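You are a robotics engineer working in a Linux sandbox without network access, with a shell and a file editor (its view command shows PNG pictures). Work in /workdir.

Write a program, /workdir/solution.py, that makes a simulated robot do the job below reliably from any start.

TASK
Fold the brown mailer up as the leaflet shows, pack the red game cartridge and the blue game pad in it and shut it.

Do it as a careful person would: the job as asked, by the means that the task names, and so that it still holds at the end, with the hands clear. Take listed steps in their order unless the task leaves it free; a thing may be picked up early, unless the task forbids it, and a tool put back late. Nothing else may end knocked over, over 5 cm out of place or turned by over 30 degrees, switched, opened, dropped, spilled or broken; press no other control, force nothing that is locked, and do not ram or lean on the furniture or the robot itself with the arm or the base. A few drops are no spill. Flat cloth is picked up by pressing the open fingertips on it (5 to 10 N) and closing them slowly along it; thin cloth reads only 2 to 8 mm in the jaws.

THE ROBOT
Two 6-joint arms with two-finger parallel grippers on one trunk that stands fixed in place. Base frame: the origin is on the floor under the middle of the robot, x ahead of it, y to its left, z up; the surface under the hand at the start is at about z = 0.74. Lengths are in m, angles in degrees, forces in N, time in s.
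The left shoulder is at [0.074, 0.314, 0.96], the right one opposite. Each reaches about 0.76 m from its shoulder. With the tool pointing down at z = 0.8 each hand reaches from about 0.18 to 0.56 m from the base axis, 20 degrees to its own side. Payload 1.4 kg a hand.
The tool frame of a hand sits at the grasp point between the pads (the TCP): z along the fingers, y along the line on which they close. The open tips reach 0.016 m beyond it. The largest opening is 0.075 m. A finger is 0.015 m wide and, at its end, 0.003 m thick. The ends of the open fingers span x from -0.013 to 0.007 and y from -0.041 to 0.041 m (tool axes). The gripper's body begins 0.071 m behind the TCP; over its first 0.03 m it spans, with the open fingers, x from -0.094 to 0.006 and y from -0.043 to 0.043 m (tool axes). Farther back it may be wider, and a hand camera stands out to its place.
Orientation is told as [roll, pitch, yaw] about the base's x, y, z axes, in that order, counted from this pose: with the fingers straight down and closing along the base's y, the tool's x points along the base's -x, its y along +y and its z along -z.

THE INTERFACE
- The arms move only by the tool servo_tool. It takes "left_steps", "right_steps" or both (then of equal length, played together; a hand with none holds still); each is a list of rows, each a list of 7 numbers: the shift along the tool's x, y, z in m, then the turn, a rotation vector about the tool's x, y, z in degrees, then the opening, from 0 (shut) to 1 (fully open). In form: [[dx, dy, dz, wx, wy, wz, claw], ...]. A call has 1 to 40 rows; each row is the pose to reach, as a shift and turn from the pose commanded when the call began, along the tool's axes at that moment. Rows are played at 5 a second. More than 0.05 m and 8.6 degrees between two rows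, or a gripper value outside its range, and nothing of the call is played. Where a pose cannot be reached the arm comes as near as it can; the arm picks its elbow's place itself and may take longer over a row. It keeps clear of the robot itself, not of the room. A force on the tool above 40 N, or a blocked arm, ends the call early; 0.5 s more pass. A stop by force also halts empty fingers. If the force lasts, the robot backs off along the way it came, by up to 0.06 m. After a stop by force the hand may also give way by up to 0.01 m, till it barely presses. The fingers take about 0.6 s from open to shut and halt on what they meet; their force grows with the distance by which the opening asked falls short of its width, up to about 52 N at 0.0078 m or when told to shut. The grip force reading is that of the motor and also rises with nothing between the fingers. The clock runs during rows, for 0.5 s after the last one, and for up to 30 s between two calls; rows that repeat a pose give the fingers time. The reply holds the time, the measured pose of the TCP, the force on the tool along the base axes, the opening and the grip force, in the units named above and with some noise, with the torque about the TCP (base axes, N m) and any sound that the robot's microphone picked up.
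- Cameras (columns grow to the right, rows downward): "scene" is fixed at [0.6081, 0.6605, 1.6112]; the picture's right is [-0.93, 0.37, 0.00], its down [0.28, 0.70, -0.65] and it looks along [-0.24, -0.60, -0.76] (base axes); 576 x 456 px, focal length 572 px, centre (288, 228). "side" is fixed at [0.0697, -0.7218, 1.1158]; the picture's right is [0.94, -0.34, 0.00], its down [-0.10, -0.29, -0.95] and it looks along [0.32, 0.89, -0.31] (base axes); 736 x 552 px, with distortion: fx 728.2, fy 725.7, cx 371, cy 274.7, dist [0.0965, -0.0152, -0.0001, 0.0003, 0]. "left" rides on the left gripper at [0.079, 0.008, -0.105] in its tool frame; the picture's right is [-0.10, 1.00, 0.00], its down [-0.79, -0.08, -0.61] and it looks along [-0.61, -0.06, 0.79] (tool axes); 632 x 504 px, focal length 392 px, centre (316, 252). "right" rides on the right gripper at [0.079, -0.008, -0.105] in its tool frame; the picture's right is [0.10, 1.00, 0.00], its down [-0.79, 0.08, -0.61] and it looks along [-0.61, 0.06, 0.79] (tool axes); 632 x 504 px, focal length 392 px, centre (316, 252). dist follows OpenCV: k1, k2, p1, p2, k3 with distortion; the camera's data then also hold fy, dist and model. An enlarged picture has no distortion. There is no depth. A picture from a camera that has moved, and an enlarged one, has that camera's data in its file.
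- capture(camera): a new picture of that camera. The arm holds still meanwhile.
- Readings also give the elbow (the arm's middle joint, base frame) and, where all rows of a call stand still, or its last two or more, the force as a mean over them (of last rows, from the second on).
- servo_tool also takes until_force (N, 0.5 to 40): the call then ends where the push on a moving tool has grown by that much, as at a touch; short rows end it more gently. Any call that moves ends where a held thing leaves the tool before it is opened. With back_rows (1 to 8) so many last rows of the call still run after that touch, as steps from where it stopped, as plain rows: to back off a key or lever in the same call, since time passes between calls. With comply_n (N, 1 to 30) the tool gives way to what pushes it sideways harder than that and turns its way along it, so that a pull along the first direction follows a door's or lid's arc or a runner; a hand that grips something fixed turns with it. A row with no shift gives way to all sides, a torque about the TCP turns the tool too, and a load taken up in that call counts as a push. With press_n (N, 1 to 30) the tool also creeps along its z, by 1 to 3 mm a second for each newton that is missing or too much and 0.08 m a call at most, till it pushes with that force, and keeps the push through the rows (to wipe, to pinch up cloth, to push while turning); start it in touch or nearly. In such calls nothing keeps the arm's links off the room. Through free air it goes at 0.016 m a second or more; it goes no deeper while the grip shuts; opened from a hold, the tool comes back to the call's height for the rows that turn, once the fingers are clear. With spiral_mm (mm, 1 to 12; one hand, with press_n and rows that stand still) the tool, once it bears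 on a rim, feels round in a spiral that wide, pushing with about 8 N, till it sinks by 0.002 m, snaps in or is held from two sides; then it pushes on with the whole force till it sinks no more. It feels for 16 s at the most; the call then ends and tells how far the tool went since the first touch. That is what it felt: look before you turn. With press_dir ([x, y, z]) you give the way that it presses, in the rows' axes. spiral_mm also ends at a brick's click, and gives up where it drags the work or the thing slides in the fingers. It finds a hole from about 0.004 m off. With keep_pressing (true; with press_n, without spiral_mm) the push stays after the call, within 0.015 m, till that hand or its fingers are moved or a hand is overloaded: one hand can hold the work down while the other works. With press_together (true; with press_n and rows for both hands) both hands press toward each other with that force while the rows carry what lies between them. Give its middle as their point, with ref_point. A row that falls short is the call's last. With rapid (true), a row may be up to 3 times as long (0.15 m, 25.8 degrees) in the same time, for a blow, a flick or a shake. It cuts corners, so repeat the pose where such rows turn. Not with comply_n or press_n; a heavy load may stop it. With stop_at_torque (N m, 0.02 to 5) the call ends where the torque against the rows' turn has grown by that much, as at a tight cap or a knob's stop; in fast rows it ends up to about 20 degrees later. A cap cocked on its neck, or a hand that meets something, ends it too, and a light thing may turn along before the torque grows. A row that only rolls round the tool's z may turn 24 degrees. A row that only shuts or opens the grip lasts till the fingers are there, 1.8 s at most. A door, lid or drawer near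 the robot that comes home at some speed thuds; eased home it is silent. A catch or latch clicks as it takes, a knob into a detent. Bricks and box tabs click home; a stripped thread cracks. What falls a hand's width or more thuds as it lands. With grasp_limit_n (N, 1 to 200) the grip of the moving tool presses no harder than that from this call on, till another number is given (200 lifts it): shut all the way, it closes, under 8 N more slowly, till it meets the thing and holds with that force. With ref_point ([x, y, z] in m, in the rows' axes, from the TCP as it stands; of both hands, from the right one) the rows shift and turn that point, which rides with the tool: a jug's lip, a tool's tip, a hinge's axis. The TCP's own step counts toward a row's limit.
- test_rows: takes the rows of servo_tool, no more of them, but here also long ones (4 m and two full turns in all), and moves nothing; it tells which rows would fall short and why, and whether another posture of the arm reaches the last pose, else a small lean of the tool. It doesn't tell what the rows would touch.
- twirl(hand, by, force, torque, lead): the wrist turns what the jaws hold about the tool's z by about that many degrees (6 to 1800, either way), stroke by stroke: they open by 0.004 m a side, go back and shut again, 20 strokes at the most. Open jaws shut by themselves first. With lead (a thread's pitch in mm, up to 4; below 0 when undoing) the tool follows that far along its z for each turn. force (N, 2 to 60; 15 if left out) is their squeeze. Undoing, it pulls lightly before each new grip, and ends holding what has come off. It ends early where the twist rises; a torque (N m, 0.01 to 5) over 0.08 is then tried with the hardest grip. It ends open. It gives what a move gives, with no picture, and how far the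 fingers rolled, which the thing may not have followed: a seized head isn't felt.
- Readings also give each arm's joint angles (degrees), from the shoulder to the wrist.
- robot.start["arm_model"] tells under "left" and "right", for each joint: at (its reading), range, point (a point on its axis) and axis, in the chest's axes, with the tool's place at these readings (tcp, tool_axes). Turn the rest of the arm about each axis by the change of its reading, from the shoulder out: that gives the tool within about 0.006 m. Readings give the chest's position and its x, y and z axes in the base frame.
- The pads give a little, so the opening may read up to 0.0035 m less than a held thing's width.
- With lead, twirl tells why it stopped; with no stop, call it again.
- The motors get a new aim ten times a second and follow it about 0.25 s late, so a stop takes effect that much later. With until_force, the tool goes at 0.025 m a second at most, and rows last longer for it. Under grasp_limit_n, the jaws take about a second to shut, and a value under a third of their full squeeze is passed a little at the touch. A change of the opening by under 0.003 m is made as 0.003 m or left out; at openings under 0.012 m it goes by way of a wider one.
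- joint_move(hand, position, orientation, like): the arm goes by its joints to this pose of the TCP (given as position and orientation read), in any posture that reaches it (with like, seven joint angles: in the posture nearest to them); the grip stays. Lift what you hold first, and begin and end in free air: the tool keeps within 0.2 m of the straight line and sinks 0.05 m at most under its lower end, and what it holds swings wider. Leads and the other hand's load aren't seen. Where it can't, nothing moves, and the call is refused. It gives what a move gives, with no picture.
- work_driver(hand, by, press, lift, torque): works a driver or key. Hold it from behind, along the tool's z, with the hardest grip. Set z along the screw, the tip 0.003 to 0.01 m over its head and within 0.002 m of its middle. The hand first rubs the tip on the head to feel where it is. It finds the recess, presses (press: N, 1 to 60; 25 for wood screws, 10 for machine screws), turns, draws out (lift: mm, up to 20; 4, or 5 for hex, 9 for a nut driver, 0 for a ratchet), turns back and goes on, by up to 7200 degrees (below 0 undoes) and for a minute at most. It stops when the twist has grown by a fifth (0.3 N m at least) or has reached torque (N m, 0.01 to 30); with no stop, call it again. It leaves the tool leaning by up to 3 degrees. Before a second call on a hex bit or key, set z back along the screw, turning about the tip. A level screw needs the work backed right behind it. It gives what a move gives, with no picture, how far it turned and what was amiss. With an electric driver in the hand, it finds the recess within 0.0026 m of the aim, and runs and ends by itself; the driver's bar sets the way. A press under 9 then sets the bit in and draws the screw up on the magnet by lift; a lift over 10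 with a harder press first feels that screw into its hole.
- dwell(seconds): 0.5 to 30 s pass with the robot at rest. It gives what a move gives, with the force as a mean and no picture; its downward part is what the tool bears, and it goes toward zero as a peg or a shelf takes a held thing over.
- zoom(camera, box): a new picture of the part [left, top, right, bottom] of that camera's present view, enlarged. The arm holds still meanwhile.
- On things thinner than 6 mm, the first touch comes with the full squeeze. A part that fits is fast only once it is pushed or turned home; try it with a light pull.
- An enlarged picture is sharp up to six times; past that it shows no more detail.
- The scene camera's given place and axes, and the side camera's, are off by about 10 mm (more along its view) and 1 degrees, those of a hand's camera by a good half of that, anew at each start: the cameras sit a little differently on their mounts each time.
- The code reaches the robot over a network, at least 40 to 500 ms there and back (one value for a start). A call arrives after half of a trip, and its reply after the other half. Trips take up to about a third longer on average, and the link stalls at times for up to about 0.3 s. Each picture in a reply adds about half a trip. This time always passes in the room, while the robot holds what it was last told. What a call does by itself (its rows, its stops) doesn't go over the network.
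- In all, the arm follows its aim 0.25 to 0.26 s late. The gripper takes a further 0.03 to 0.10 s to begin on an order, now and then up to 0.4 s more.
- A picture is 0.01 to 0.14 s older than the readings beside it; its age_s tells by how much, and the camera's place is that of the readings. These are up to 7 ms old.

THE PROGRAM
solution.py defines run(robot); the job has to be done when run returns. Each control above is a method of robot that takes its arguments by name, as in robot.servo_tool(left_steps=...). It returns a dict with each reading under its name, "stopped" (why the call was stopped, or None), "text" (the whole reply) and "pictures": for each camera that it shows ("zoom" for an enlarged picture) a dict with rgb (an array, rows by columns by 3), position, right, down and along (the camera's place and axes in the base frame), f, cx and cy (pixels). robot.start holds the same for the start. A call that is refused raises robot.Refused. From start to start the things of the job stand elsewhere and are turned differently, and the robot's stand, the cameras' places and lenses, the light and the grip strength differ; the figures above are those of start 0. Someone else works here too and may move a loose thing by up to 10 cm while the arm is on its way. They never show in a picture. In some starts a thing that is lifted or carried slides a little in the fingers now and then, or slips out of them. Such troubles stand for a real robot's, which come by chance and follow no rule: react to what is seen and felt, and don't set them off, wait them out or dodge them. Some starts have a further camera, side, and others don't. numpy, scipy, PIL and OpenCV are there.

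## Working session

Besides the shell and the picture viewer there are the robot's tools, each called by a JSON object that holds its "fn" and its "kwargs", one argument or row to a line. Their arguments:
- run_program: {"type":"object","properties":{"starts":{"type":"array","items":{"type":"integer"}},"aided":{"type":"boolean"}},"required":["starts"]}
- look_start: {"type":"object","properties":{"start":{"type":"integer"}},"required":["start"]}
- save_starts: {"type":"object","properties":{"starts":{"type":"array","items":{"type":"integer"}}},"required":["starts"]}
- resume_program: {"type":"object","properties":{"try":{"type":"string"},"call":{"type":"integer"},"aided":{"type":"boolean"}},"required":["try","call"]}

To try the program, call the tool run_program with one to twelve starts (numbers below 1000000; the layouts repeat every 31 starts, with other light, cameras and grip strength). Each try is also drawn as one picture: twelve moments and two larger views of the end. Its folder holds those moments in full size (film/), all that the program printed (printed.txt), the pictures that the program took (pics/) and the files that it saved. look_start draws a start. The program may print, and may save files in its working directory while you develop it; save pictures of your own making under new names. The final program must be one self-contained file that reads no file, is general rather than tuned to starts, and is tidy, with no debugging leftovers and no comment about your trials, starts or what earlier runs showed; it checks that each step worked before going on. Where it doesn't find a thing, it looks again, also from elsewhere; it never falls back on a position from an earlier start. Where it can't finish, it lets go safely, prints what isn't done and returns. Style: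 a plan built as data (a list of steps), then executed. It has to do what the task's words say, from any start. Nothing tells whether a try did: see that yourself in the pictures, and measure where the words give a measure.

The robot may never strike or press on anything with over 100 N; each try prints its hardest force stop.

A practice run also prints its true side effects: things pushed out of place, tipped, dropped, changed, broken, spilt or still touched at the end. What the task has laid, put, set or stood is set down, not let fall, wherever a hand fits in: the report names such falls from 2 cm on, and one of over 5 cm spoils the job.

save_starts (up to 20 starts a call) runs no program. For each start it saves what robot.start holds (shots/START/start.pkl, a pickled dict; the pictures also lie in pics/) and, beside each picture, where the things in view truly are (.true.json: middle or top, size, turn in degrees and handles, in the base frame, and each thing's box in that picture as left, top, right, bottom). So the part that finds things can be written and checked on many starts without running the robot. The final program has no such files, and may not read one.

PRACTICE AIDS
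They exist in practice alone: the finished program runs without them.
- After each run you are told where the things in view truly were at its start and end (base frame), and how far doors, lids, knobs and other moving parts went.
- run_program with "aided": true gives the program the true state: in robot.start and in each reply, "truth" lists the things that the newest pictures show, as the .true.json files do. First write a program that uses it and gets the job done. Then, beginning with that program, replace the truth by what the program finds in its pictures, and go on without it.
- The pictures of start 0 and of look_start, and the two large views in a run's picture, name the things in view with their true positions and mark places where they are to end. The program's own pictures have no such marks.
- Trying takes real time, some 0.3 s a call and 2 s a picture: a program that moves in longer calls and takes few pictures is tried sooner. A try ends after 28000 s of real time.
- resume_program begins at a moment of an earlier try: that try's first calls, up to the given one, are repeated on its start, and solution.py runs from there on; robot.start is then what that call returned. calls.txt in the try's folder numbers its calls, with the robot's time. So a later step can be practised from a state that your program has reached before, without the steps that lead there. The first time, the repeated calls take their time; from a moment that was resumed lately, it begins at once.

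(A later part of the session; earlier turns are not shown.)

```bash
cd /workdir && cat src/e_hands.py src/f_job.py
```

```text
from d_belief import *

# ---------------------------------------------------------------- moving the hands

OPEN = 75.0
TIP = 16.0
# A finger in slices: place along the tool's z, how far it reaches along -x, and its thickness.
FINGER = [(14.5, -6, 3), (8, -12, 4), (0, -20, 5.5), (-10, -29, 7), (-22, -40, 12), (-36, -62, 17), (-50, -97, 22)]


STIFFNESS = np.radians([80, 80, 80, 10, 10, 10]) * 1000

# A point of a hand's path: its pose, its opening (None: as before) and the force that its tips are to exert there.
Stop = namedtuple("Stop", "pose grip push", defaults=(None, (0, 0, 0)))


class Trouble(Exception):
    """A step cannot be done."""


def tip_levers(hand, q):
    """For each joint, the torque that balances a unit force of the tips along x, y and z."""
    frames = arm_frames(hand, q)
    tips = place(frames[-1], (0, 0, TIP))
    return np.array([np.cross(f[:3, axis], tips - f[:3, 3]) for f, (_, axis) in zip(frames, LINKS)])


def pushing(hand, command, force):
    """The command at which the soft joints hold the tips at this place against a force."""
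    q = joints_for(hand, command)[0]
    return arm_frames(hand, q + tip_levers(hand, q) @ force * (1 / STIFFNESS + JOINT_SAG / 1000))[-1]


def _hand_balls():
    finger = [(x, t / 2, z, t / 2) for z, far, t in FINGER
              for x in np.linspace(6 - t / 2, far + t / 2, 2 + int(-far / 16))]
    body = [(x, y, -74, 13) for x in np.linspace(-86, -6, 5) for y in (-31, -15.5, 0, 15.5, 31)]
    body += [(-46, 0, z, 31) for z in (-112, -140, -166)]
    body += [(x, 0, -125, 12) for x in (0, 25, 50)] + [(85, 0, -120, 20)]
    return np.array(finger), np.array(body, float)


FINGER_BALLS, BODY_BALLS = _hand_balls()


def robot_balls(hand, tool, opening):
    """Balls (x, y, z, radius) that stand for a hand and its arm."""
    finger = FINGER_BALLS + (0, opening / 2, 0, 0)
    balls = np.vstack([finger, finger * (1, -1, 1, 1), BODY_BALLS])
    balls[:, :3] = place(tool, balls[:, :3])
    frames = arm_frames(hand, joints_for(hand, tool)[0])
    elbow, wrist = place(frames[2], (0, 0, 60)), frames[3][:3, 3]
    arm = np.c_[np.vstack([np.linspace(elbow, wrist, 6), place(frames[4], [(0, 0, 0), (0, 0, 45)])]), (40, 40, 42, 46, 54, 60, 56, 32)]
    return np.vstack([balls, arm])


def hand_mask(picture, mount, opening):
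    """The part of its camera's picture that a hand covers."""
    slices = [[(x, opening / 2 + y, z) for x in (6, far) for y in (0, t)] for z, far, t in [(TIP, -6, 3), *FINGER]]
    parts = [np.array(a + b) * (1, side, 1) for a, b in zip(slices, slices[1:]) for side in (1, -1)]
    mask = np.zeros(picture["rgb"].shape[:2], np.uint8)
    for part in parts + [[(x, y, z) for x in (-5, -98) for y in (-45, 45) for z in (-58, -85)]]:
        cv2.fillConvexPoly(mask, cv2.convexHull(np.int32(pixels(picture, place(inverse(mount), part)))), 1)
    return grown(mask, 6)


def stand_gap(balls):
    """Least distance of balls from the robot's stand, a beam with a post under each shoulder."""
    x, y, z, radius = balls.T
    beam = np.hypot(np.maximum(x - 170, 0), np.maximum(z - 870, 0))
    post = np.hypot(np.maximum(np.hypot(x - 60, abs(y) - 300) - 60, 0), np.maximum(z - 1020, 0))
    return (np.minimum(beam, post) - radius).min()


def _panel_sides():
    sides = np.tile([0, 0, 1e3], (len(PANELS), 16, 1))
    for i, (*_, outline) in enumerate(PANELS.values()):
        hull = cv2.convexHull(np.float32(outline))[:, 0]
        out = unit(np.roll(hull, -1, 0) - hull)[:, ::-1] * (1, -1)
        sides[i, :len(hull)] = np.c_[out, (out * hull).sum(1)]
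    return sides


PANEL_SIDES = _panel_sides()


def panel_gaps(balls, panels):
    """Least distance of balls from each of the panels, which are given by their poses."""
    local = np.einsum("pji,pnj->pni", panels[:, :3, :3], balls[None, :, :3] - panels[:, None, :3, 3])
    beside = (np.einsum("pni,pki->pnk", local[..., :2], PANEL_SIDES[..., :2]) - PANEL_SIDES[:, None, :, 2]).max(2)
    return (np.hypot(np.maximum(beside, 0), local[..., 2]) - np.minimum(balls[:, 3], 42) - CARD / 2).min(1)


def ball_gap(a, b):
    return (norm(a[:, None, :3] - b[None, :, :3]) - a[:, None, 3] - b[None, :, 3]).min()


class Hands:
    """Moves the hands to true poses: the errors that the belief knows of are taken out of each command."""

    def __init__(self, robot, belief):
        self.robot, self.belief, self.reply, self.clicks = robot, belief, robot.start, 0
        self.sent = {hand: read_pose(self.reply, hand) for hand in HANDS}
        self.grip = {hand: min(self.opening(hand), OPEN) for hand in HANDS}
        self.limit, self.adrift = dict.fromkeys(HANDS, 200), set()

    def opening(self, hand):
        return self.reply[hand + "_opening"] * 1000

    def reading(self, hand):
        return read_pose(self.reply, hand)

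    def pose(self, hand):
        return self.belief.true_tool(hand, self.reading(hand))

    def bearing(self, hand):
        """The true pose of a hand that pushes on something, and the force of its tips."""
        q = joints_for(hand, self.reading(hand))[0]
        torques = (joints_for(hand, self.sent[hand])[0] - q) * STIFFNESS
        trust = 1 / np.array([4, 4, 4, 1, 1, 1])
        force = np.linalg.lstsq(tip_levers(hand, q) * trust[:, None], torques * trust, rcond=None)[0]
        return self.belief.true_tool(hand, arm_frames(hand, q - torques * JOINT_SAG / 1000)[-1]), force

    def aim(self, hand):
        return self.belief.true_tool(hand, self.sent[hand])

    def balls(self, hand):
        return robot_balls(hand, self.pose(hand), self.opening(hand))

    def room(self, hand, pose):
        """How far a pose is from the arm's limits, and the hand from the robot's stand and its body from the table."""
        balls = robot_balls(hand, pose, 50)
        body = balls[2 * len(FINGER_BALLS):]
        return min(self.belief.command_for(hand, pose)[1], stand_gap(balls), (body[:, 2] - body[:, 3]).min() - TABLE)

    def _commands(self, hand, stops):
        """The commanded pose and opening for each of the stops; a stop is a pose or a Stop."""
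        commands, grip = [], self.grip[hand]
        for stop in stops:
            pose, opening, push = stop if isinstance(stop, Stop) else Stop(stop)
            grip = grip if opening is None else opening
            command, room = self.belief.command_for(hand, pose)
            if room < 0:
                raise Trouble(f"the {hand} hand cannot reach {np.round(pose[:3, 3])}")
            pushes = (pushing(hand, command, np.multiply(push, part)) for part in (1, 0.85, 0.7, 0.5, 0.25) if any(push))
            allowed = (aim for aim in pushes if joints_for(hand, aim)[1] > 0 and stand_gap(robot_balls(hand, aim, grip)) > -4)
            commands.append((next(allowed, command), grip))
        return commands

    def _rows(self, hand, commands, pace):
        """The way through commands in short steps."""
        rows, last, grip = [], self.sent[hand], self.grip[hand]
        for command, opening in commands:
            way = twist(inverse(last) @ command)
            count = int(max(norm(way[:3]) / pace, norm(way[3:]) / min(7.5, pace / 2), abs(opening - grip) / (2.5 * pace))) + 1
            rows += [(between(last, command, k / count), grip + (opening - grip) * k / count) for k in range(1, count + 1)]
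            last, grip = command, opening
        return rows

    def move(self, paths, pace=12.0, rest=1, **options):
        """Play paths for one hand or both; pace is in mm a row. Card that slips from the fingers does not end them."""
        commands = {hand: self._commands(hand, stops) for hand, stops in paths.items()}
        for _ in range(4):
            commands = self._play({hand: self._rows(hand, way, pace) for hand, way in commands.items()}, rest, options)
            if not commands:
                return
        raise Trouble("the fingers keep losing their hold")

    def _play(self, rows, rest, options):
        """Send rows to the robot. Gives what is left of them, for both hands, if the fingers lost hold of something."""
        count = max(map(len, rows.values())) + rest
        rows = {hand: (r + r[-1:] * count)[:count] for hand, r in rows.items()}
        for first in range(0, count, 40):
            steps = {hand + "_steps": [[*(twist(inverse(self.sent[hand]) @ command) / (1e3, 1e3, 1e3, 1, 1, 1)).tolist(),
                                        float(np.clip(grip / OPEN, 0, 1))] for command, grip in r[first:first + 40]]
                     for hand, r in rows.items()}
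            self.hear(self.robot.servo_tool(**steps, **options))
            stopped = self.reply["stopped"]
            if stopped:
                done = min(first + int((re.findall(r"row (\d+)", stopped) or [1])[0]), count) - 1
                left = {hand: rows[hand][done:] if hand in rows else [(self.sent[hand], self.grip[hand])] for hand in HANDS}
                self.sent, self.adrift = {hand: self.reading(hand) for hand in HANDS}, set(HANDS)
                self.grip = {hand: left[hand][0][1] for hand in HANDS}
                if "left the tool" not in stopped:
                    raise Trouble(stopped.split(";")[0])
                return left
            short = re.search(r"(left|right) hand out of reach.*?row (\d+)", self.reply["text"])
            for hand, r in rows.items():
                self.sent[hand], self.grip[hand] = r[first:first + (int(short[2]) if short else 40)][-1]
            if short:
                self.adrift.add(short[1])
                if any(norm((r[-1][0] - self.sent[hand])[:3, 3]) > 25 for hand, r in rows.items()):
                    raise Trouble(f"the {short[1]} arm was in its own way")
                break
        return None

    def anchor(self, hand):
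        """In free air, make sure of the commanded pose again after the robot has cut a move short."""
        if hand in self.adrift:
            self.adrift.remove(hand)
            self.sent[hand] = self.reading(hand)
            self.hear(self.robot.joint_move(hand=hand, position=self.reply[hand + "_position"],
                                            orientation=self.reply[hand + "_orientation"], like=self.reply[hand + "_joint angles"]))

    def hear(self, reply):
        self.reply = reply
        self.clicks += "click" in reply["text"]

    def wait(self, seconds):
        self.hear(self.robot.dwell(seconds=seconds))

    def go(self, hand, *stops, limit=200, **options):
        """Move one hand; limit is the most that its fingers may squeeze."""
        if limit != self.limit[hand]:
            options["grasp_limit_n"] = self.limit[hand] = limit
        self.move({hand: stops}, **options)

    def set_grip(self, hand, opening, **options):
        self.go(hand, Stop(self.aim(hand), opening), **{"pace": 30, "rest": 3, **options})

    def settle(self, hand, pose, within=1.0, tries=3, most=25.0):
        """Lead the command past the pose until the soft arm has really got there."""
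        for _ in range(tries):
            now, aim = self.pose(hand), self.aim(hand)
            if norm(pose[:3, 3] - now[:3, 3]) < within and norm(twist(inverse(now) @ pose)[3:]) < within:
                return
            lead = aim[:3, 3] - now[:3, 3]
            aim[:3, :3] = pose[:3, :3] @ now[:3, :3].T @ aim[:3, :3]
            aim[:3, 3] = pose[:3, 3] + lead * min(1, most / (norm(lead) + 1e-6))
            self.go(hand, aim)

    def lead(self, hand, pose):
        """The shift and turn by which the command runs ahead of a pose that the hand has got to."""
        return self.aim(hand) @ inverse(pose)

    def snap(self, camera):
        return self.robot.capture(camera=camera)["pictures"][camera]
from e_hands import *

# ---------------------------------------------------------------- the job

ALONG_PANEL = np.array([[0, 0, -1, 0], [1, 0, 0, 0], [0, -1, 0, 0], [0, 0, 0, 1.0]])


def upright(spot, yaw=0.0, lean=0.0, toward=0.0):
    """Tool with its tips at a spot, fingers down, its body leaning toward a compass direction."""
    return shift(*spot) @ spin(2, toward) @ spin(1, lean) @ spin(2, yaw - toward) @ DOWN @ shift(z=-TIP)


def standing_by(hand):
    return upright((300, 330 * SIDE[hand], TABLE + 170))


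def beside(crease, x, z, slope, camera, pitch=0.0, opening=0.0):
    """Tool with its outer fingertip at (x, z) of a crease's frame and its fingers rising from there at a slope.

    The camera is on the +y or -y side of that frame, and pitch leans the hand toward the camera."""
    return (crease @ shift(x, 0, z) @ spin(1, -slope) @ ALONG_PANEL @ spin(2, 90 - 90 * camera)
            @ spin(1, -pitch) @ shift(0, -camera * opening / 2, -TIP))


def pointing(tips, back, camera):
    """Tool with its tips at a spot, its body in one direction from there and its camera about in another."""
    z = -unit(np.asarray(back, float))
    y = unit(np.cross(z, camera))
    pose = shift(*tips)
    pose[:3, :3] = np.c_[np.cross(y, z), y, z]
    return pose @ shift(z=-TIP)


def polar(radius, angle, outside=0.0):
    """A point of a panel that is folded by an angle, or that far outside of it, in the crease's frame."""
    return radius * cos(angle) + outside * sin(angle), radius * sin(angle) - outside * cos(angle)


class Shifted(Exception):
    """The mailer is not where the step took it to be."""


class Job:
    def __init__(self, robot):
        self.robot, self.casts, self.edge = robot, {}, 165.0
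        self.hold, self.worker = None, "left"
        start = robot.start
        self.belief = Belief({hand: fit_mount(start["pictures"][hand], hand, start[hand + "_opening"] * 1000)[0]
                              for hand in HANDS})
        self.hands = Hands(robot, self.belief)

    # ------------------------------------------------------------ places

    def panels(self, **changed):
        angles = [changed.get(crease, self.belief.angle(crease)) for crease in CREASES]
        return self.belief.mailer() @ panel_frames(angles)

    def crease(self, name, along=0.0, **changed):
        """Frame on a crease: x out along the unfolded panel, z to the inside; along is a place on the flat blank."""
        parent, (x, y), axis, _ = PANELS[name]
        origin = (along, y) if axis[0] else (x, along)
        return self.panels(**changed)[PANEL[parent]] @ shift(*origin) @ spin(2, atan2(axis[0], -axis[1]))

    def spot(self, x, y, z=0.0):
        return place(self.belief.mailer(), (x, y, z))

    def heading(self):
        return self.belief.x[2]

    @staticmethod
    def near_side(crease):
        """Which side of a crease's frame is toward the robot."""
        return -np.sign(crease[0, 1])

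    def gaps(self, hand, pose, opening, other=None, panels=None):
        """How far a hand at this pose keeps from the table, the leaflet behind it, the other arm and the mailer."""
        balls = robot_balls(hand, pose, opening)
        other = self.hands.balls(OTHER[hand]) if other is None else other
        x, y, z, radius = (balls - (self.edge + 385, 0, TABLE, 0)).T
        return np.array([(z - radius).min() - 8, (np.maximum(0.3 * z - x, abs(y) - 330) - radius).min(), ball_gap(balls, other) - 25,
                         panel_gaps(balls, self.panels() if panels is None else panels).min()])

    # ------------------------------------------------------------ travelling

    def travel(self, hand, goal, opening=None):
        """Through free air to a pose, after the other hand has made way if it is free."""
        other = OTHER[hand]
        if not (self.hold and self.hold.hand == other):
            passing = [robot_balls(hand, pose, OPEN) for pose in self._leg(hand, self.hands.aim(hand), goal)]
            if ball_gap(np.vstack(passing), self.hands.balls(other)) < 70:
                self.go_round(other, standing_by(other))
        self.go_round(hand, goal, opening)

    def go_round(self, hand, goal, opening=None):
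        """Through free air to a pose, by the shortest way that keeps clear."""
        self.hands.anchor(hand)
        ends = [Stop(self.hands.aim(hand), self.hands.grip[hand]), Stop(goal, self.hands.grip[hand] if opening is None else opening)]
        other, panels = self.hands.balls(OTHER[hand]), self.panels()
        end_gaps = [self.gaps(hand, pose, grip, other, panels) for pose, grip, _ in ends]
        end_room = min(1, *(self.hands.room(hand, end.pose) for end in ends))

        def spare(pose, grip, _):
            need = np.minimum(*(gaps + 0.25 * norm(pose[:3, 3] - end.pose[:3, 3]) for gaps, end in zip(end_gaps, ends))).clip(max=18)
            return (self.gaps(hand, pose, grip, other, panels) - need).min() if self.hands.room(hand, pose) >= end_room else -99

        nodes = ends + [Stop(way, grip) for pose, grip, _ in ends for far in (30, 80) for way in (pose @ shift(z=-far), shift(z=far) @ pose)]
        for count, slack in ((0, 2), (40, 2), (120, 10)):
            nodes = nodes[:10] + [node for node in self._waypoints(hand, ends, count) if spare(*node) > -slack]
            path = self._route(hand, nodes, lambda stop: spare(*stop) > -slack)
            if path:
                self.hands.go(hand, *path, pace=35)
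                return
        raise Trouble(f"no free way for the {hand} hand")

    @staticmethod
    def _waypoints(hand, ends, count):
        """Poses scattered over the room between and above two ends."""
        chance = np.random.default_rng(0)
        for _ in range(count):
            part = chance.uniform()
            pose = arm_frames(hand, sum(w * joints_for(hand, end.pose)[0] for w, end in zip((1 - part, part), ends)))[-1]
            spot = ends[0].pose[:3, 3] * (1 - part) + ends[1].pose[:3, 3] * part + chance.uniform((-130, -110, 10), (60, 110, 190))
            pose = spin(2, joints_for(hand, pose)[0][0]) @ spin(1, chance.uniform(-45, 5)) @ spin(2, -joints_for(hand, pose)[0][0]) @ pose
            pose[:3, 3] = spot
            yield Stop(pose, ends[1].grip)

    def _route(self, hand, nodes, clear):
        """The shortest clear chain of legs from the first node to the second."""
        cost = np.array([[25 + norm(twist(inverse(a.pose) @ b.pose) * (1, 1, 1, 2, 2, 2)) for b in nodes] for a in nodes])
        legs = {}
        for _ in range(150):
            length, before = dijkstra(cost, indices=0, return_predecessors=True)
            if np.isinf(length[1]):
                break
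            chain = [1]
            while chain[0]:
                chain.insert(0, before[chain[0]])
            for a, b in zip(chain, chain[1:]):
                if (a, b) not in legs:
                    poses = self._leg(hand, nodes[a].pose, nodes[b].pose)
                    legs[a, b] = list(map(Stop, poses, np.linspace(nodes[a].grip, nodes[b].grip, len(poses) + 1)[1:]))
                    if not all(map(clear, legs[a, b][::-1])):
                        cost[a, b] = np.inf
                        break
            else:
                return [stop for leg in zip(chain, chain[1:]) for stop in legs[leg]]
        return None

    @staticmethod
    def _leg(hand, a, b):
        """Poses from a to b: the tips on a straight line, the hand turning as its joints would."""
        (qa, _), (qb, _) = joints_for(hand, a), joints_for(hand, b)
        count = int(np.ceil(max(norm(b[:3, 3] - a[:3, 3]) / 25, norm(twist(inverse(a) @ b)[3:]) / 6) - 1e-3))
        poses = []
        for part in np.arange(1, count + 1) / max(count, 1):
            pose = arm_frames(hand, qa + (qb - qa) * part)[-1]
            pose[:3, 3] = a[:3, 3] + (b[:3, 3] - a[:3, 3]) * part
            poses.append(pose)
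        return poses[:-1] + [b]

    def stand_by(self, hand):
        if norm(twist(inverse(self.hands.aim(hand)) @ standing_by(hand))) > 25:
            self.travel(hand, standing_by(hand))

    def let_go(self):
        """End the hold on the mailer, if there is one."""
        if self.hold:
            hand, pose, _, pinch = self.hold
            self.hold = None
            self.hands.go(hand, pose, pace=25, rest=0)
            if pinch:
                self.hands.set_grip(hand, 30)
            self.hands.go(hand, pose @ shift(z=-45), pace=20, rest=0)

    # ------------------------------------------------------------ looking

    def camera(self, hand, pose=None):
        return (self.hands.pose(hand) if pose is None else pose) @ self.belief.mounts[hand]

    def view(self, camera):
        picture, hands = self.hands.snap(camera), self.hands
        if camera in HANDS:
            pose = self.camera(camera)
            arms = (ball_mask(picture, pose, hands.balls(OTHER[camera]), 8)
                    | hand_mask(picture, self.belief.mounts[camera], hands.opening(camera)))
        else:
            pose = camera_pose(picture)
            arms = ball_mask(picture, pose, np.vstack([hands.balls(hand) for hand in HANDS]), 8)
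        return View(picture, pose, self.casts.setdefault(camera, colour_cast(picture)), arms)

    def glance(self, hand, doubtful=()):
        """Take a picture from where the hand is and fit the mailer to it."""
        return self.belief.see(self.view(hand), hand, self.hands.reading(hand), doubtful)

    def viewpoints(self, hand, target, distances=(220, 280)):
        """Poses of the tool from which its camera has a target in the free, upper part of its picture."""
        toward_base = atan2(*(arm_base(hand)[:3, 3] - target)[1::-1])
        to_tool = spin(0, -13) @ inverse(self.belief.mounts[hand])
        for distance in distances:
            for rise, count in ((80, 6), (60, 10), (42, 12), (25, 12)):
                for bearing in toward_base + np.arange(count) * 360 / count:
                    for roll in (0, 50, -50):
                        pose = (shift(*target) @ spin(2, bearing) @ spin(1, -rise) @ shift(distance) @ spin(1, -90)
                                @ spin(2, -90 + roll) @ to_tool)
                        if self.hands.room(hand, pose) > 6:
                            yield pose

    def overlook(self, hand, target, distance=340):
        """A view of a place from as steeply above it as the arm can get."""
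        for pose in self.viewpoints(hand, np.array(target), (distance,)):
            if self.gaps(hand, pose, OPEN, robot_balls(OTHER[hand], standing_by(OTHER[hand]), OPEN)).min() > 25:
                self.travel(hand, pose, OPEN)
                break
        return self.view(hand)

    def overviews(self, hands, spots):
        """Views of the table, one after the other: by the scene camera, and by the hands at spots on their side."""
        yield self.view("scene")
        for hand in hands:
            for x, y in spots:
                yield self.overlook(hand, (x, y * SIDE[hand], TABLE))
            self.stand_by(hand)
            yield self.view("scene")

    def find_mailer(self, hand):
        """Search the table for the mailer, and make sure of it with a hand's camera."""
        self.stand_by(hand)
        self.let_go()
        self.stand_by(OTHER[hand])
        for view in self.overviews([hand, OTHER[hand]], ((420, 0), (420, 160), (560, 60))):
            pose = view.find_mailer(panel_frames(self.belief.x[ANGLES]), range(0, 360, 20))
            if pose is not None:
                known = self.belief.x[:3].copy()
                self.belief.put(pose, 20, 3)
                self.take_viewpoint(hand, (), ())
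                if (self.glance(hand) or 0) > FITS:
                    return True
                self.belief.put(known, 20, 3)
        return False

    def take_viewpoint(self, hand, creases, unlike):
        """Go where the named creases, or else the mailer's place, show best; not near the places of earlier pictures."""
        wanted = [crease_index(crease) for crease in creases] or [0, 1, 2]
        panels, other = self.panels(), self.hands.balls(OTHER[hand])
        target = np.mean([place(panels[PANEL[name]], CORNERS[PANEL[name]].mean(0)) for name in creases or ["base"]], 0)
        lens, now, best = self.robot.start["pictures"][hand], self.hands.aim(hand), []
        own = hand_mask(lens, self.belief.mounts[hand], OPEN)
        for pose in self.viewpoints(hand, target):
            camera = self.camera(hand, pose)
            if self.gaps(hand, pose, OPEN, other, panels).min() > 25 and all(norm(camera[:3, 3] - spot) > 90 for spot in unlike):
                effort = norm(joints_for(hand, pose)[0] - joints_for(hand, now)[0]) / 400
                best.append((self.belief.worth(lens, camera, own | ball_mask(lens, camera, other, 8), wanted) - effort, pose))
        if not best:
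            raise Trouble("there is no place to look from")
        self.travel(hand, max(best, key=lambda view: view[0])[1], OPEN)

    def look(self, hand, creases=(), unlike=()):
        """Look at the mailer until a picture fits, doubting more each time. Gives the place of the camera."""
        unlike = list(unlike)
        for attempt in range(4):
            if attempt == 2:
                self.find_mailer(hand)
            elif attempt:
                self.belief.jostle(12, 5, 4)
            self.take_viewpoint(hand, creases, unlike)
            unlike.append(self.camera(hand)[:3, 3])
            if (self.glance(hand, creases if attempt < 3 else CREASES) or 0) > FITS:
                return unlike[-1]
        raise Trouble("the mailer does not look as it should")

    def free_hand(self):
        return OTHER[self.hold.hand] if self.hold else self.worker

    def check(self, wanted):
        """Make sure that creases are folded to within their ranges; a doubtful picture calls for another."""
        hand, places, failed = self.free_hand(), [], False
        for _ in range(3):
            places.append(self.look(hand, list(wanted), places))
            wrong = [name for name, (least, most) in wanted.items() if not least <= self.belief.angle(name) <= most]
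            if wrong and failed:
                break
            if not wrong and all(self.belief.doubt(name) < 2.4 for name in wanted):
                return
            failed = bool(wrong)
        if wrong:
            raise Trouble(f"the {wrong[0]} stands at {self.belief.angle(wrong[0]):.0f} degrees")

    def survey(self):
        """Find the table's edge and the mailer, and learn the errors of both arms from it."""
        edges = []
        for hand in HANDS:
            self.stand_by(hand)
        for hand in HANDS:
            self.travel(hand, upright((250, 210 * SIDE[hand], TABLE + 220)), OPEN)
            edges.append(self.view(hand).table_edge())
        self.edge = max(edges)
        if not self.find_mailer("left"):
            raise Trouble("the mailer is nowhere to be seen")
        self.look("left", unlike=[self.camera("left")[:3, 3]])
        self.stand_by("left")
        self.look("right", unlike=[self.look("right")])
        self.stand_by("right")
```

```bash
cd /workdir; for s in 67 72 80 82; do echo == $s; grep -E "VAR|  seat|  [0-9]+ tip|TROUBLE" runs/058_start$s/log.txt | cut -c1-150; done
```

```text
== 67
VAR 81 10 0
  seat tip [57.4  0.8 -1.6] slope 81 pitch -0 F [-10.   -0.   -4.6] front -0.0 True
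  1 tip [58.1  1.1 -1.8] slope 81 pitch -0 F [-10.2  -0.    1.3] front 0.1 True
  5 tip [57.7  1.1 -0.1] slope 81 pitch 0 F [-11.3  -0.2   3.5] front 2.2 True
  9 tip [56.5  2.7  5.8] slope 81 pitch 1 F [-12.8  -0.3   3.2] front 8.3 True
  12 tip [54.2  4.8  9.6] slope 81 pitch 1 F [-13.7  -0.7   3.1] front 12.1 True
TROUBLE stopped in row 2 (right hand): the force on the tool passed its limit at 40 N (the readings are from after the stop)
VAR 89 10 0
  seat tip [57.5  0.4  0.3] slope 89 pitch 0 F [-10.2  -0.1  -5.7] front -0.0 True
  1 tip [  3.2 -11.7   9.9] slope 78 pitch -3 F [-2.4  0.1  0.5] front -0.0 True
VAR 73 10 0
  seat tip [57.7  0.1 -1.2] slope 73 pitch -0 F [-10.3  -0.   -5. ] front -0.0 True
  1 tip [58.3  0.6 -1.4] slope 73 pitch -0 F [-10.4   0.    1. ] front 0.2 True
  5 tip [58.3  0.9  1.6] slope 74 pitch 0 F [-11.6  -0.    2.5] front 3.4 True
  9 tip [56.6  2.4  7.6] slope 73 pitch 0 F [-13.1  -0.2   2.2] front 9.8 True
  12 tip [54.5  4.1 10.9] slope 73 pitch 1 F [-14.   -0.5   2.5] front 13.1 True
VAR 65 10 0
  seat tip [53.3 -0.6  1.3] slope 64 pitch -0 F [-9.6  0.1 -5.3] front -0.0 True
  1 tip [53.6 -0.5  1. ] slope 64 pitch -0 F [-9.6  0.   0.7] front 0.2 True
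  5 tip [53.4 -0.   4.1] slope 64 pitch 0 F [-10.6  -0.    2.1] front 3.3 True
  9 tip [52.9  0.5  9.4] slope 64 pitch 0 F [-12.5  -0.1   2.1] front 8.8 True
  12 tip [51.3  1.6 14.1] slope 63 pitch 0 F [-13.8  -0.3   1.5] front 13.8 True
VAR 81 14 0
  seat tip [58.8  1.7 -1.9] slope 81 pitch 0 F [-14.2  -0.1  -4.6] front -0.0 True
  1 tip [58.2  2.5 -1.2] slope 81 pitch 0 F [-14.3  -0.3   0.8] front 1.0 True
TROUBLE stopped in row 2 (right hand): the force on the tool passed its limit at 40 N (the readings are from after the stop)
VAR 96 10 0
  seat tip [ 3.8 -6.7  1.7] slope 85 pitch -1 F [-3.3 -1.1 -3.6] front 0.0 True
  1 tip [-14.2 -14.9   8.8] slope 81 pitch -3 F [-0.5 -0.2  0.7] front 0.0 True
VAR 81 10 4
  seat tip [58.   3.5 -1.1] slope 81 pitch -3 F [-10.1  -0.3  -5.2] front 0.0 True
  1 tip [58.6  4.  -1.9] slope 81 pitch -3 F [-10.1  -0.3   1.2] front 0.1 True
  5 tip [58.5  4.   1.8] slope 81 pitch -3 F [-11.5  -0.6   2.1] front 3.9 True
  9 tip [54.1  5.9  8.6] slope 81 pitch -3 F [-12.7  -0.8   1.7] front 10.7 True
  12 tip [52.4  7.5 11.5] slope 80 pitch -2 F [-13.7  -1.1   2. ] front 13.8 True
VAR 81 10 -4
  seat tip [56.2 -1.1 -1.2] slope 81 pitch 4 F [-10.    0.1  -4.7] front -0.0 True
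  1 tip [57.2 -0.6 -1.5] slope 81 pitch 4 F [-10.1   0.1   1.2] front 0.2 True
  5 tip [57.  -0.6  2. ] slope 81 pitch 4 F [-11.5  -0.1   2.2] front 3.7 True
  9 tip [56.9  0.1  7. ] slope 81 pitch 4 F [-13.1  -0.    2.5] front 9.2 True
  12 tip [56.4  0.7 10. ] slope 81 pitch 4 F [-14.3  -0.1   2.7] front 12.3 True
VAR 81 10 0
  seat tip [57.2  1.2 -1.9] slope 81 pitch 0 F [-9.9 -0.1 -4.4] front -0.0 True
  1 tip [57.4  1.8 -1.8] slope 81 pitch 0 F [-10.   -0.2   1.3] front 0.5 True
  5 tip [57.4  1.8  2.4] slope 81 pitch 1 F [-11.5  -0.3   2. ] front 4.5 True
  9 tip [57.4  2.5  6.4] slope 81 pitch 1 F [-13.   -0.3   2.8] front 9.0 True
  12 tip [56.   2.7 10.7] slope 81 pitch 1 F [-14.4  -0.6   2.2] front 13.5 True
== 72
VAR 81 10 0
  seat tip [56.4 -0.7 -1.4] slope 81 pitch -0 F [-10.    0.1  -4.6] front 0.0 True
  1 tip [57.6 -0.1 -1.9] slope 81 pitch -0 F [-10.1   0.1   1.4] front 0.2 True
  5 tip [57.2 -0.2  0.9] slope 81 pitch 0 F [-11.3  -0.1   3. ] front 2.8 True
  9 tip [56.9  0.3  5. ] slope 81 pitch 0 F [-12.8  -0.1   3.7] front 7.5 True
  12 tip [55.9  0.8 11. ] slope 81 pitch 0 F [-14.4  -0.1   2.2] front 13.2 True
VAR 89 10 0
  seat tip [57.5  0.1  0.6] slope 89 pitch 0 F [-10.3  -0.1  -6. ] front -0.0 True
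  1 tip [57.6  2.   0.5] slope 89 pitch 1 F [-10.4  -0.3  -0.1] front -0.0 True
  5 tip [-16.5 -17.4  18.6] slope 73 pitch -3 F [ 0.1 -0.   1.9] front -0.0 True
VAR 73 10 0
  seat tip [57.6 -0.1 -1.2] slope 73 pitch -0 F [-10.2   0.1  -4.9] front 0.0 True
  1 tip [57.9  0.3 -0.7] slope 73 pitch 0 F [-10.5  -0.    0.5] front 1.0 True
  5 tip [58.2  0.6  2. ] slope 73 pitch 0 F [-11.7  -0.2   2.1] front 3.5 True
  9 tip [58.1  1.2  7.1] slope 73 pitch 0 F [-13.3  -0.    2.2] front 8.8 True
  12 tip [57.   1.4 10.7] slope 73 pitch 0 F [-14.7  -0.2   2. ] front 12.8 True
VAR 65 10 0
  seat tip [56.6 -1.7 -0.3] slope 65 pitch -0 F [-10.3   0.1  -5.2] front 0.0 True
  1 tip [57.2 -1.1 -0.2] slope 65 pitch -0 F [-10.5   0.1   0.4] front 0.8 True
  5 tip [57.4 -0.7  2.3] slope 65 pitch -0 F [-11.4   0.    2.2] front 3.7 True
  9 tip [56.9 -0.9  7.1] slope 65 pitch 0 F [-13.3  -0.    2.4] front 8.5 True
  12 tip [56.6 -0.3 10.3] slope 65 pitch 0 F [-14.5   0.    2.5] front 12.2 True
VAR 81 14 0
  seat tip [57.6  0.5 -1.6] slope 81 pitch 0 F [-14.2  -0.   -4.6] front 0.0 True
  1 tip [57.3  0.2 -0.1] slope 81 pitch 0 F [-14.6  -0.1   0.2] front 1.4 True
  5 tip [58.   0.8  2.2] slope 82 pitch 0 F [-15.7  -0.1   1.8] front 4.3 True
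  9 tip [55.8  1.8  5.7] slope 81 pitch 1 F [-16.8  -0.4   2.6] front 7.9 True
TROUBLE stopped in row 2 (right hand): the force on the tool passed its limit at 40 N (the readings are from after the stop)
VAR 96 10 0
  seat tip [ 9.8 -7.1  1.8] slope 86 pitch -1 F [-3.9 -0.9 -4.2] front 0.0 True
  1 tip [-12.2 -15.9   7.7] slope 82 pitch -3 F [-0.6 -0.4  0.7] front -0.0 True
VAR 81 10 4
  seat tip [58.4  1.8 -1.1] slope 81 pitch -4 F [-10.3  -0.   -5. ] front -0.0 True
  1 tip [58.9  2.4 -1.2] slope 81 pitch -4 F [-10.4  -0.1   0.9] front 0.4 True
  5 tip [59.   2.8 -0.2] slope 81 pitch -4 F [-11.2  -0.    3.7] front 1.6 True
  9 tip [58.5  2.7  6.6] slope 81 pitch -3 F [-13.3  -0.3   2.4] front 8.3 True
  12 tip [-12.  -13.6  30.4] slope 67 pitch -6 F [-2.9 -0.3  4.4] front -0.0 True
VAR 81 10 -4
  seat tip [57.  -1.4 -0.7] slope 81 pitch 4 F [-10.2   0.2  -5.1] front -0.0 True
  1 tip [57.7 -0.9 -0.7] slope 81 pitch 4 F [-10.4   0.1   0.6] front 0.6 True
  5 tip [57.6 -0.9  2.1] slope 81 pitch 4 F [-11.6  -0.    2. ] front 3.4 True
  9 tip [57.3 -0.2  7. ] slope 81 pitch 4 F [-13.2  -0.    2.3] front 8.6 True
  12 tip [57.2 -0.1  9.9] slope 81 pitch 4 F [-14.5  -0.1   2.6] front 11.7 True
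VAR 81 10 0
  seat tip [56.9  0.2 -1.6] slope 81 pitch -0 F [-10.   -0.   -4.6] front -0.0 True
  1 tip [57.5  0.4 -1.5] slope 81 pitch -0 F [-10.1   0.    1.2] front 0.1 True
  5 tip [57.3  0.6  2.3] slope 81 pitch 0 F [-11.5  -0.1   2.1] front 3.9 True
  9 tip [57.5  0.9  6.1] slope 81 pitch 0 F [-13.1  -0.1   2.9] front 8.2 True
  12 tip [56.5  1.1 11. ] slope 81 pitch 1 F [-14.6  -0.3   2. ] front 13.3 True
== 80
VAR 81 10 0
  seat tip [59.1 -3.  -1.8] slope 82 pitch -0 F [-10.2   0.1  -4.6] front 0.5 True
  1 tip [59.6 -3.1 -0.6] slope 82 pitch -0 F [-10.7   0.2   0.4] front 1.6 True
  5 tip [59.7 -3.7 -0.3] slope 82 pitch -1 F [-11.4   0.3   3.4] front 2.5 True
  9 tip [59.4 -4.   5.3] slope 82 pitch -1 F [-13.3   0.5   3.1] front 8.4 True
  12 tip [53.3 -5.9  9.4] slope 80 pitch -1 F [-13.5   0.8   3.3] front 12.6 True
VAR 89 10 0
  seat tip [56.9 -1.   0.6] slope 89 pitch -0 F [-10.2   0.1  -5.8] front 0.0 True
  1 tip [16.4  3.7  4.3] slope 81 pitch 1 F [-3.7  0.6  1.7] front -0.0 True
VAR 73 10 0
  seat tip [58.3 -2.2 -1. ] slope 74 pitch 0 F [-10.3   0.   -5. ] front 0.0 True
  1 tip [58.8 -2.4 -0.5] slope 73 pitch -0 F [-10.6   0.2   0.3] front 1.1 True
  5 tip [58.9 -2.9  1.5] slope 73 pitch -0 F [-11.4   0.2   2.4] front 3.1 True
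  9 tip [58.3 -3.1  7. ] slope 73 pitch -1 F [-13.4   0.4   2.1] front 8.4 True
  12 tip [57.8 -3.3 10.5] slope 73 pitch -1 F [-14.8   0.4   2.1] front 12.0 True
VAR 65 10 0
  seat tip [57.4 -2.  -0.5] slope 65 pitch 0 F [-10.2  -0.   -5.1] front 0.0 True
  1 tip [57.6 -2.2 -0.4] slope 65 pitch -0 F [-10.4   0.1   0.6] front 0.8 True
  5 tip [57.7 -2.5  2.3] slope 65 pitch -0 F [-11.4   0.2   2.1] front 3.6 True
  9 tip [57.6 -3.1  6.2] slope 65 pitch -1 F [-13.    0.3   2.8] front 8.0 True
  12 tip [56.7 -3.  10.4] slope 65 pitch -1 F [-14.5   0.3   2.4] front 11.8 True
VAR 81 14 0
  seat tip [57.9 -2.4 -1.4] slope 81 pitch 0 F [-14.1   0.   -4.6] front -0.0 True
  1 tip [58.5 -3.1 -0.9] slope 81 pitch -0 F [-14.3   0.1   0.7] front 0.5 True
  5 tip [58.2 -3.2  1.2] slope 81 pitch -1 F [-15.4   0.3   2.3] front 2.9 True
  9 tip [56.4 -4.4  6.2] slope 81 pitch -1 F [-16.8   0.6   2.3] front 7.9 True
  12 tip [51.2 -6.9 11.1] slope 80 pitch -1 F [-17.2   0.9   1.8] front 13.2 True
VAR 96 10 0
  seat tip [10.7  8.8  2.9] slope 86 pitch 1 F [-4.4  0.7 -4.8] front 0.0 True
  1 tip [-15.4  17.1   8.4] slope 81 pitch 3 F [-0.2  0.2  1. ] front 0.5 True
VAR 81 10 4
  seat tip [61.3 -3.4 -0.5] slope 82 pitch 4 F [-10.8   0.1  -5.9] front 0.3 True
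  1 tip [61.8 -3.9 -0. ] slope 82 pitch 4 F [-11.    0.1  -0.4] front 1.0 True
  5 tip [61.6 -4.   2.3] slope 82 pitch 3 F [-12.2   0.3   1.5] front 3.2 True
  9 tip [61.7 -4.3  6.5] slope 82 pitch 3 F [-13.8   0.3   2. ] front 7.6 True
  12 tip [61.3 -4.8 10.7] slope 82 pitch 3 F [-15.2   0.3   1.6] front 12.4 True
VAR 81 10 -4
  seat tip [60.5 -1.2 -0.4] slope 82 pitch -4 F [-10.7  -0.1  -5.6] front 1.6 True
  1 tip [60.5 -1.7  0.3] slope 82 pitch -4 F [-10.9  -0.1  -0.1] front 2.0 True
  5 tip [60.9 -1.6  3. ] slope 82 pitch -4 F [-12.2  -0.    1.4] front 4.9 True
  9 tip [60.7 -2.3  5.9] slope 82 pitch -4 F [-13.5   0.1   2.7] front 8.1 True
  12 tip [60.  -2.8 10.4] slope 82 pitch -5 F [-15.    0.2   2.2] front 12.8 True
VAR 81 10 0
  seat tip [58.4 -1.9 -0.9] slope 81 pitch 0 F [-10.3   0.   -5.1] front 1.7 True
  1 tip [58.9 -2.2 -0.5] slope 81 pitch -0 F [-10.5   0.1   0.4] front 2.0 True
  5 tip [58.8 -2.7  1.7] slope 81 pitch -0 F [-11.6   0.2   2.4] front 4.3 True
  9 tip [58.2 -2.7  7.3] slope 81 pitch -1 F [-13.3   0.3   2.1] front 10.0 True
  12 tip [58.1 -3.2  9.9] slope 81 pitch -1 F [-14.6   0.4   2.5] front 13.2 True
== 82
VAR 81 10 0
  seat tip [57.6  1.  -1.6] slope 81 pitch 0 F [-10.1  -0.2  -4.7] front -0.0 True
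  1 tip [58.5  1.  -0.6] slope 81 pitch 0 F [-10.5  -0.3   0.5] front 0.4 True
  5 tip [58.4  1.1  2.4] slope 81 pitch 0 F [-11.7  -0.3   2.1] front 3.3 True
  9 tip [58.2  1.3  7.3] slope 82 pitch 0 F [-13.5  -0.2   2.3] front 8.0 True
TROUBLE stopped in row 2 (right hand): the arm was blocked (hand on something outside)
VAR 89 10 0
  seat tip [57.6  1.9  0.7] slope 89 pitch 1 F [-10.4  -0.2  -5.9] front -0.0 True
  1 tip [-8.4 25.4 12.6] slope 76 pitch 5 F [-0.7 -0.6  0.8] front -0.0 True
VAR 73 10 0
  seat tip [57.7 -1.2 -1.1] slope 74 pitch -0 F [-10.2   0.   -4.9] front 0.0 True
  1 tip [58.4 -1.3 -0.5] slope 74 pitch 0 F [-10.5  -0.1   0.5] front 0.2 True
  5 tip [58.3 -1.  -0.2] slope 73 pitch 0 F [-10.8  -0.3   3.7] front 0.5 True
  9 tip [58.2 -1.2  6.8] slope 74 pitch -0 F [-13.3  -0.1   2.5] front 7.6 True
  12 tip [56.9 -0.8 12.5] slope 74 pitch -0 F [-15.2   0.1   1.3] front 13.3 True
VAR 65 10 0
  seat tip [55.7  1.4  1.6] slope 65 pitch 0 F [-10.6  -0.   -6. ] front -0.0 True
  1 tip [56.4  1.   1.3] slope 65 pitch 0 F [-10.5  -0.2  -0.2] front 0.0 True
  5 tip [56.2  1.3  3.4] slope 65 pitch 0 F [-11.3  -0.2   2. ] front 1.7 True
  9 tip [55.3  1.3  8.5] slope 65 pitch 0 F [-13.1  -0.1   2.1] front 7.2 True
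  12 tip [54.7  1.2 12.3] slope 65 pitch 0 F [-14.5  -0.1   2. ] front 10.8 True
VAR 81 14 0
  seat tip [58.  -0.3 -1.5] slope 82 pitch 0 F [-14.2  -0.2  -4.6] front 0.0 True
  1 tip [59.  -0.2  0.1] slope 82 pitch 0 F [-14.8  -0.2   0.2] front 1.0 True
  5 tip [58.4 -0.1  1.6] slope 81 pitch -0 F [-15.6  -0.1   2.1] front 2.9 True
TROUBLE stopped in row 2 (right hand): the arm was blocked (hand on something outside)
VAR 96 10 0
  seat tip [20.8  4.5  1.9] slope 88 pitch 1 F [-5.4  1.  -5.4] front -0.0 True
  1 tip [-12.6  20.1   7. ] slope 82 pitch 4 F [-0.4  0.2  0.8] front -0.0 True
VAR 81 10 4
  seat tip [57.  -0.9 -0.6] slope 81 pitch 4 F [-10.2  -0.   -5.2] front -0.0 True
  1 tip [58.1 -0.8  0.8] slope 81 pitch 4 F [-10.7   0.1  -0.5] front 0.7 True
  5 tip [58.1 -1.2  1.6] slope 81 pitch 4 F [-11.4  -0.1   2.5] front 1.9 True
  9 tip [57.8 -1.1  6.4] slope 81 pitch 4 F [-13.1  -0.2   2.8] front 6.7 True
TROUBLE stopped in row 2 (right hand): the arm was blocked (hand on something outside)
VAR 81 10 -4
  seat tip [57.6 -0.4 -0.5] slope 81 pitch -4 F [-10.3  -0.   -5.2] front -0.0 True
  1 tip [58.  -0.3 -0. ] slope 81 pitch -4 F [-10.5  -0.2   0.3] front 0.4 True
  5 tip [57.7 -0.2  2. ] slope 82 pitch -4 F [-11.6  -0.1   2.3] front 2.4 True
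  9 tip [ 0.5 12.4 20.6] slope 69 pitch -2 F [-3.   0.1  2.9] front 0.2 True
VAR 81 10 0
  seat tip [58.1 -0.4 -1. ] slope 82 pitch 0 F [-10.3  -0.1  -5. ] front 0.0 True
  1 tip [59.1 -0.4 -0.4] slope 82 pitch 0 F [-10.7  -0.1   0.4] front 0.4 True
  5 tip [58.9 -0.1  2.1] slope 82 pitch -0 F [-11.8  -0.1   2.2] front 2.4 True
  9 tip [58.8 -0.3  6.9] slope 82 pitch -0 F [-13.5  -0.1   2.4] front 7.8 True
  12 tip [58.  -0.2 10.9] slope 82 pitch -0 F [-14.8  -0.1   2.1] front 11.8 True
```

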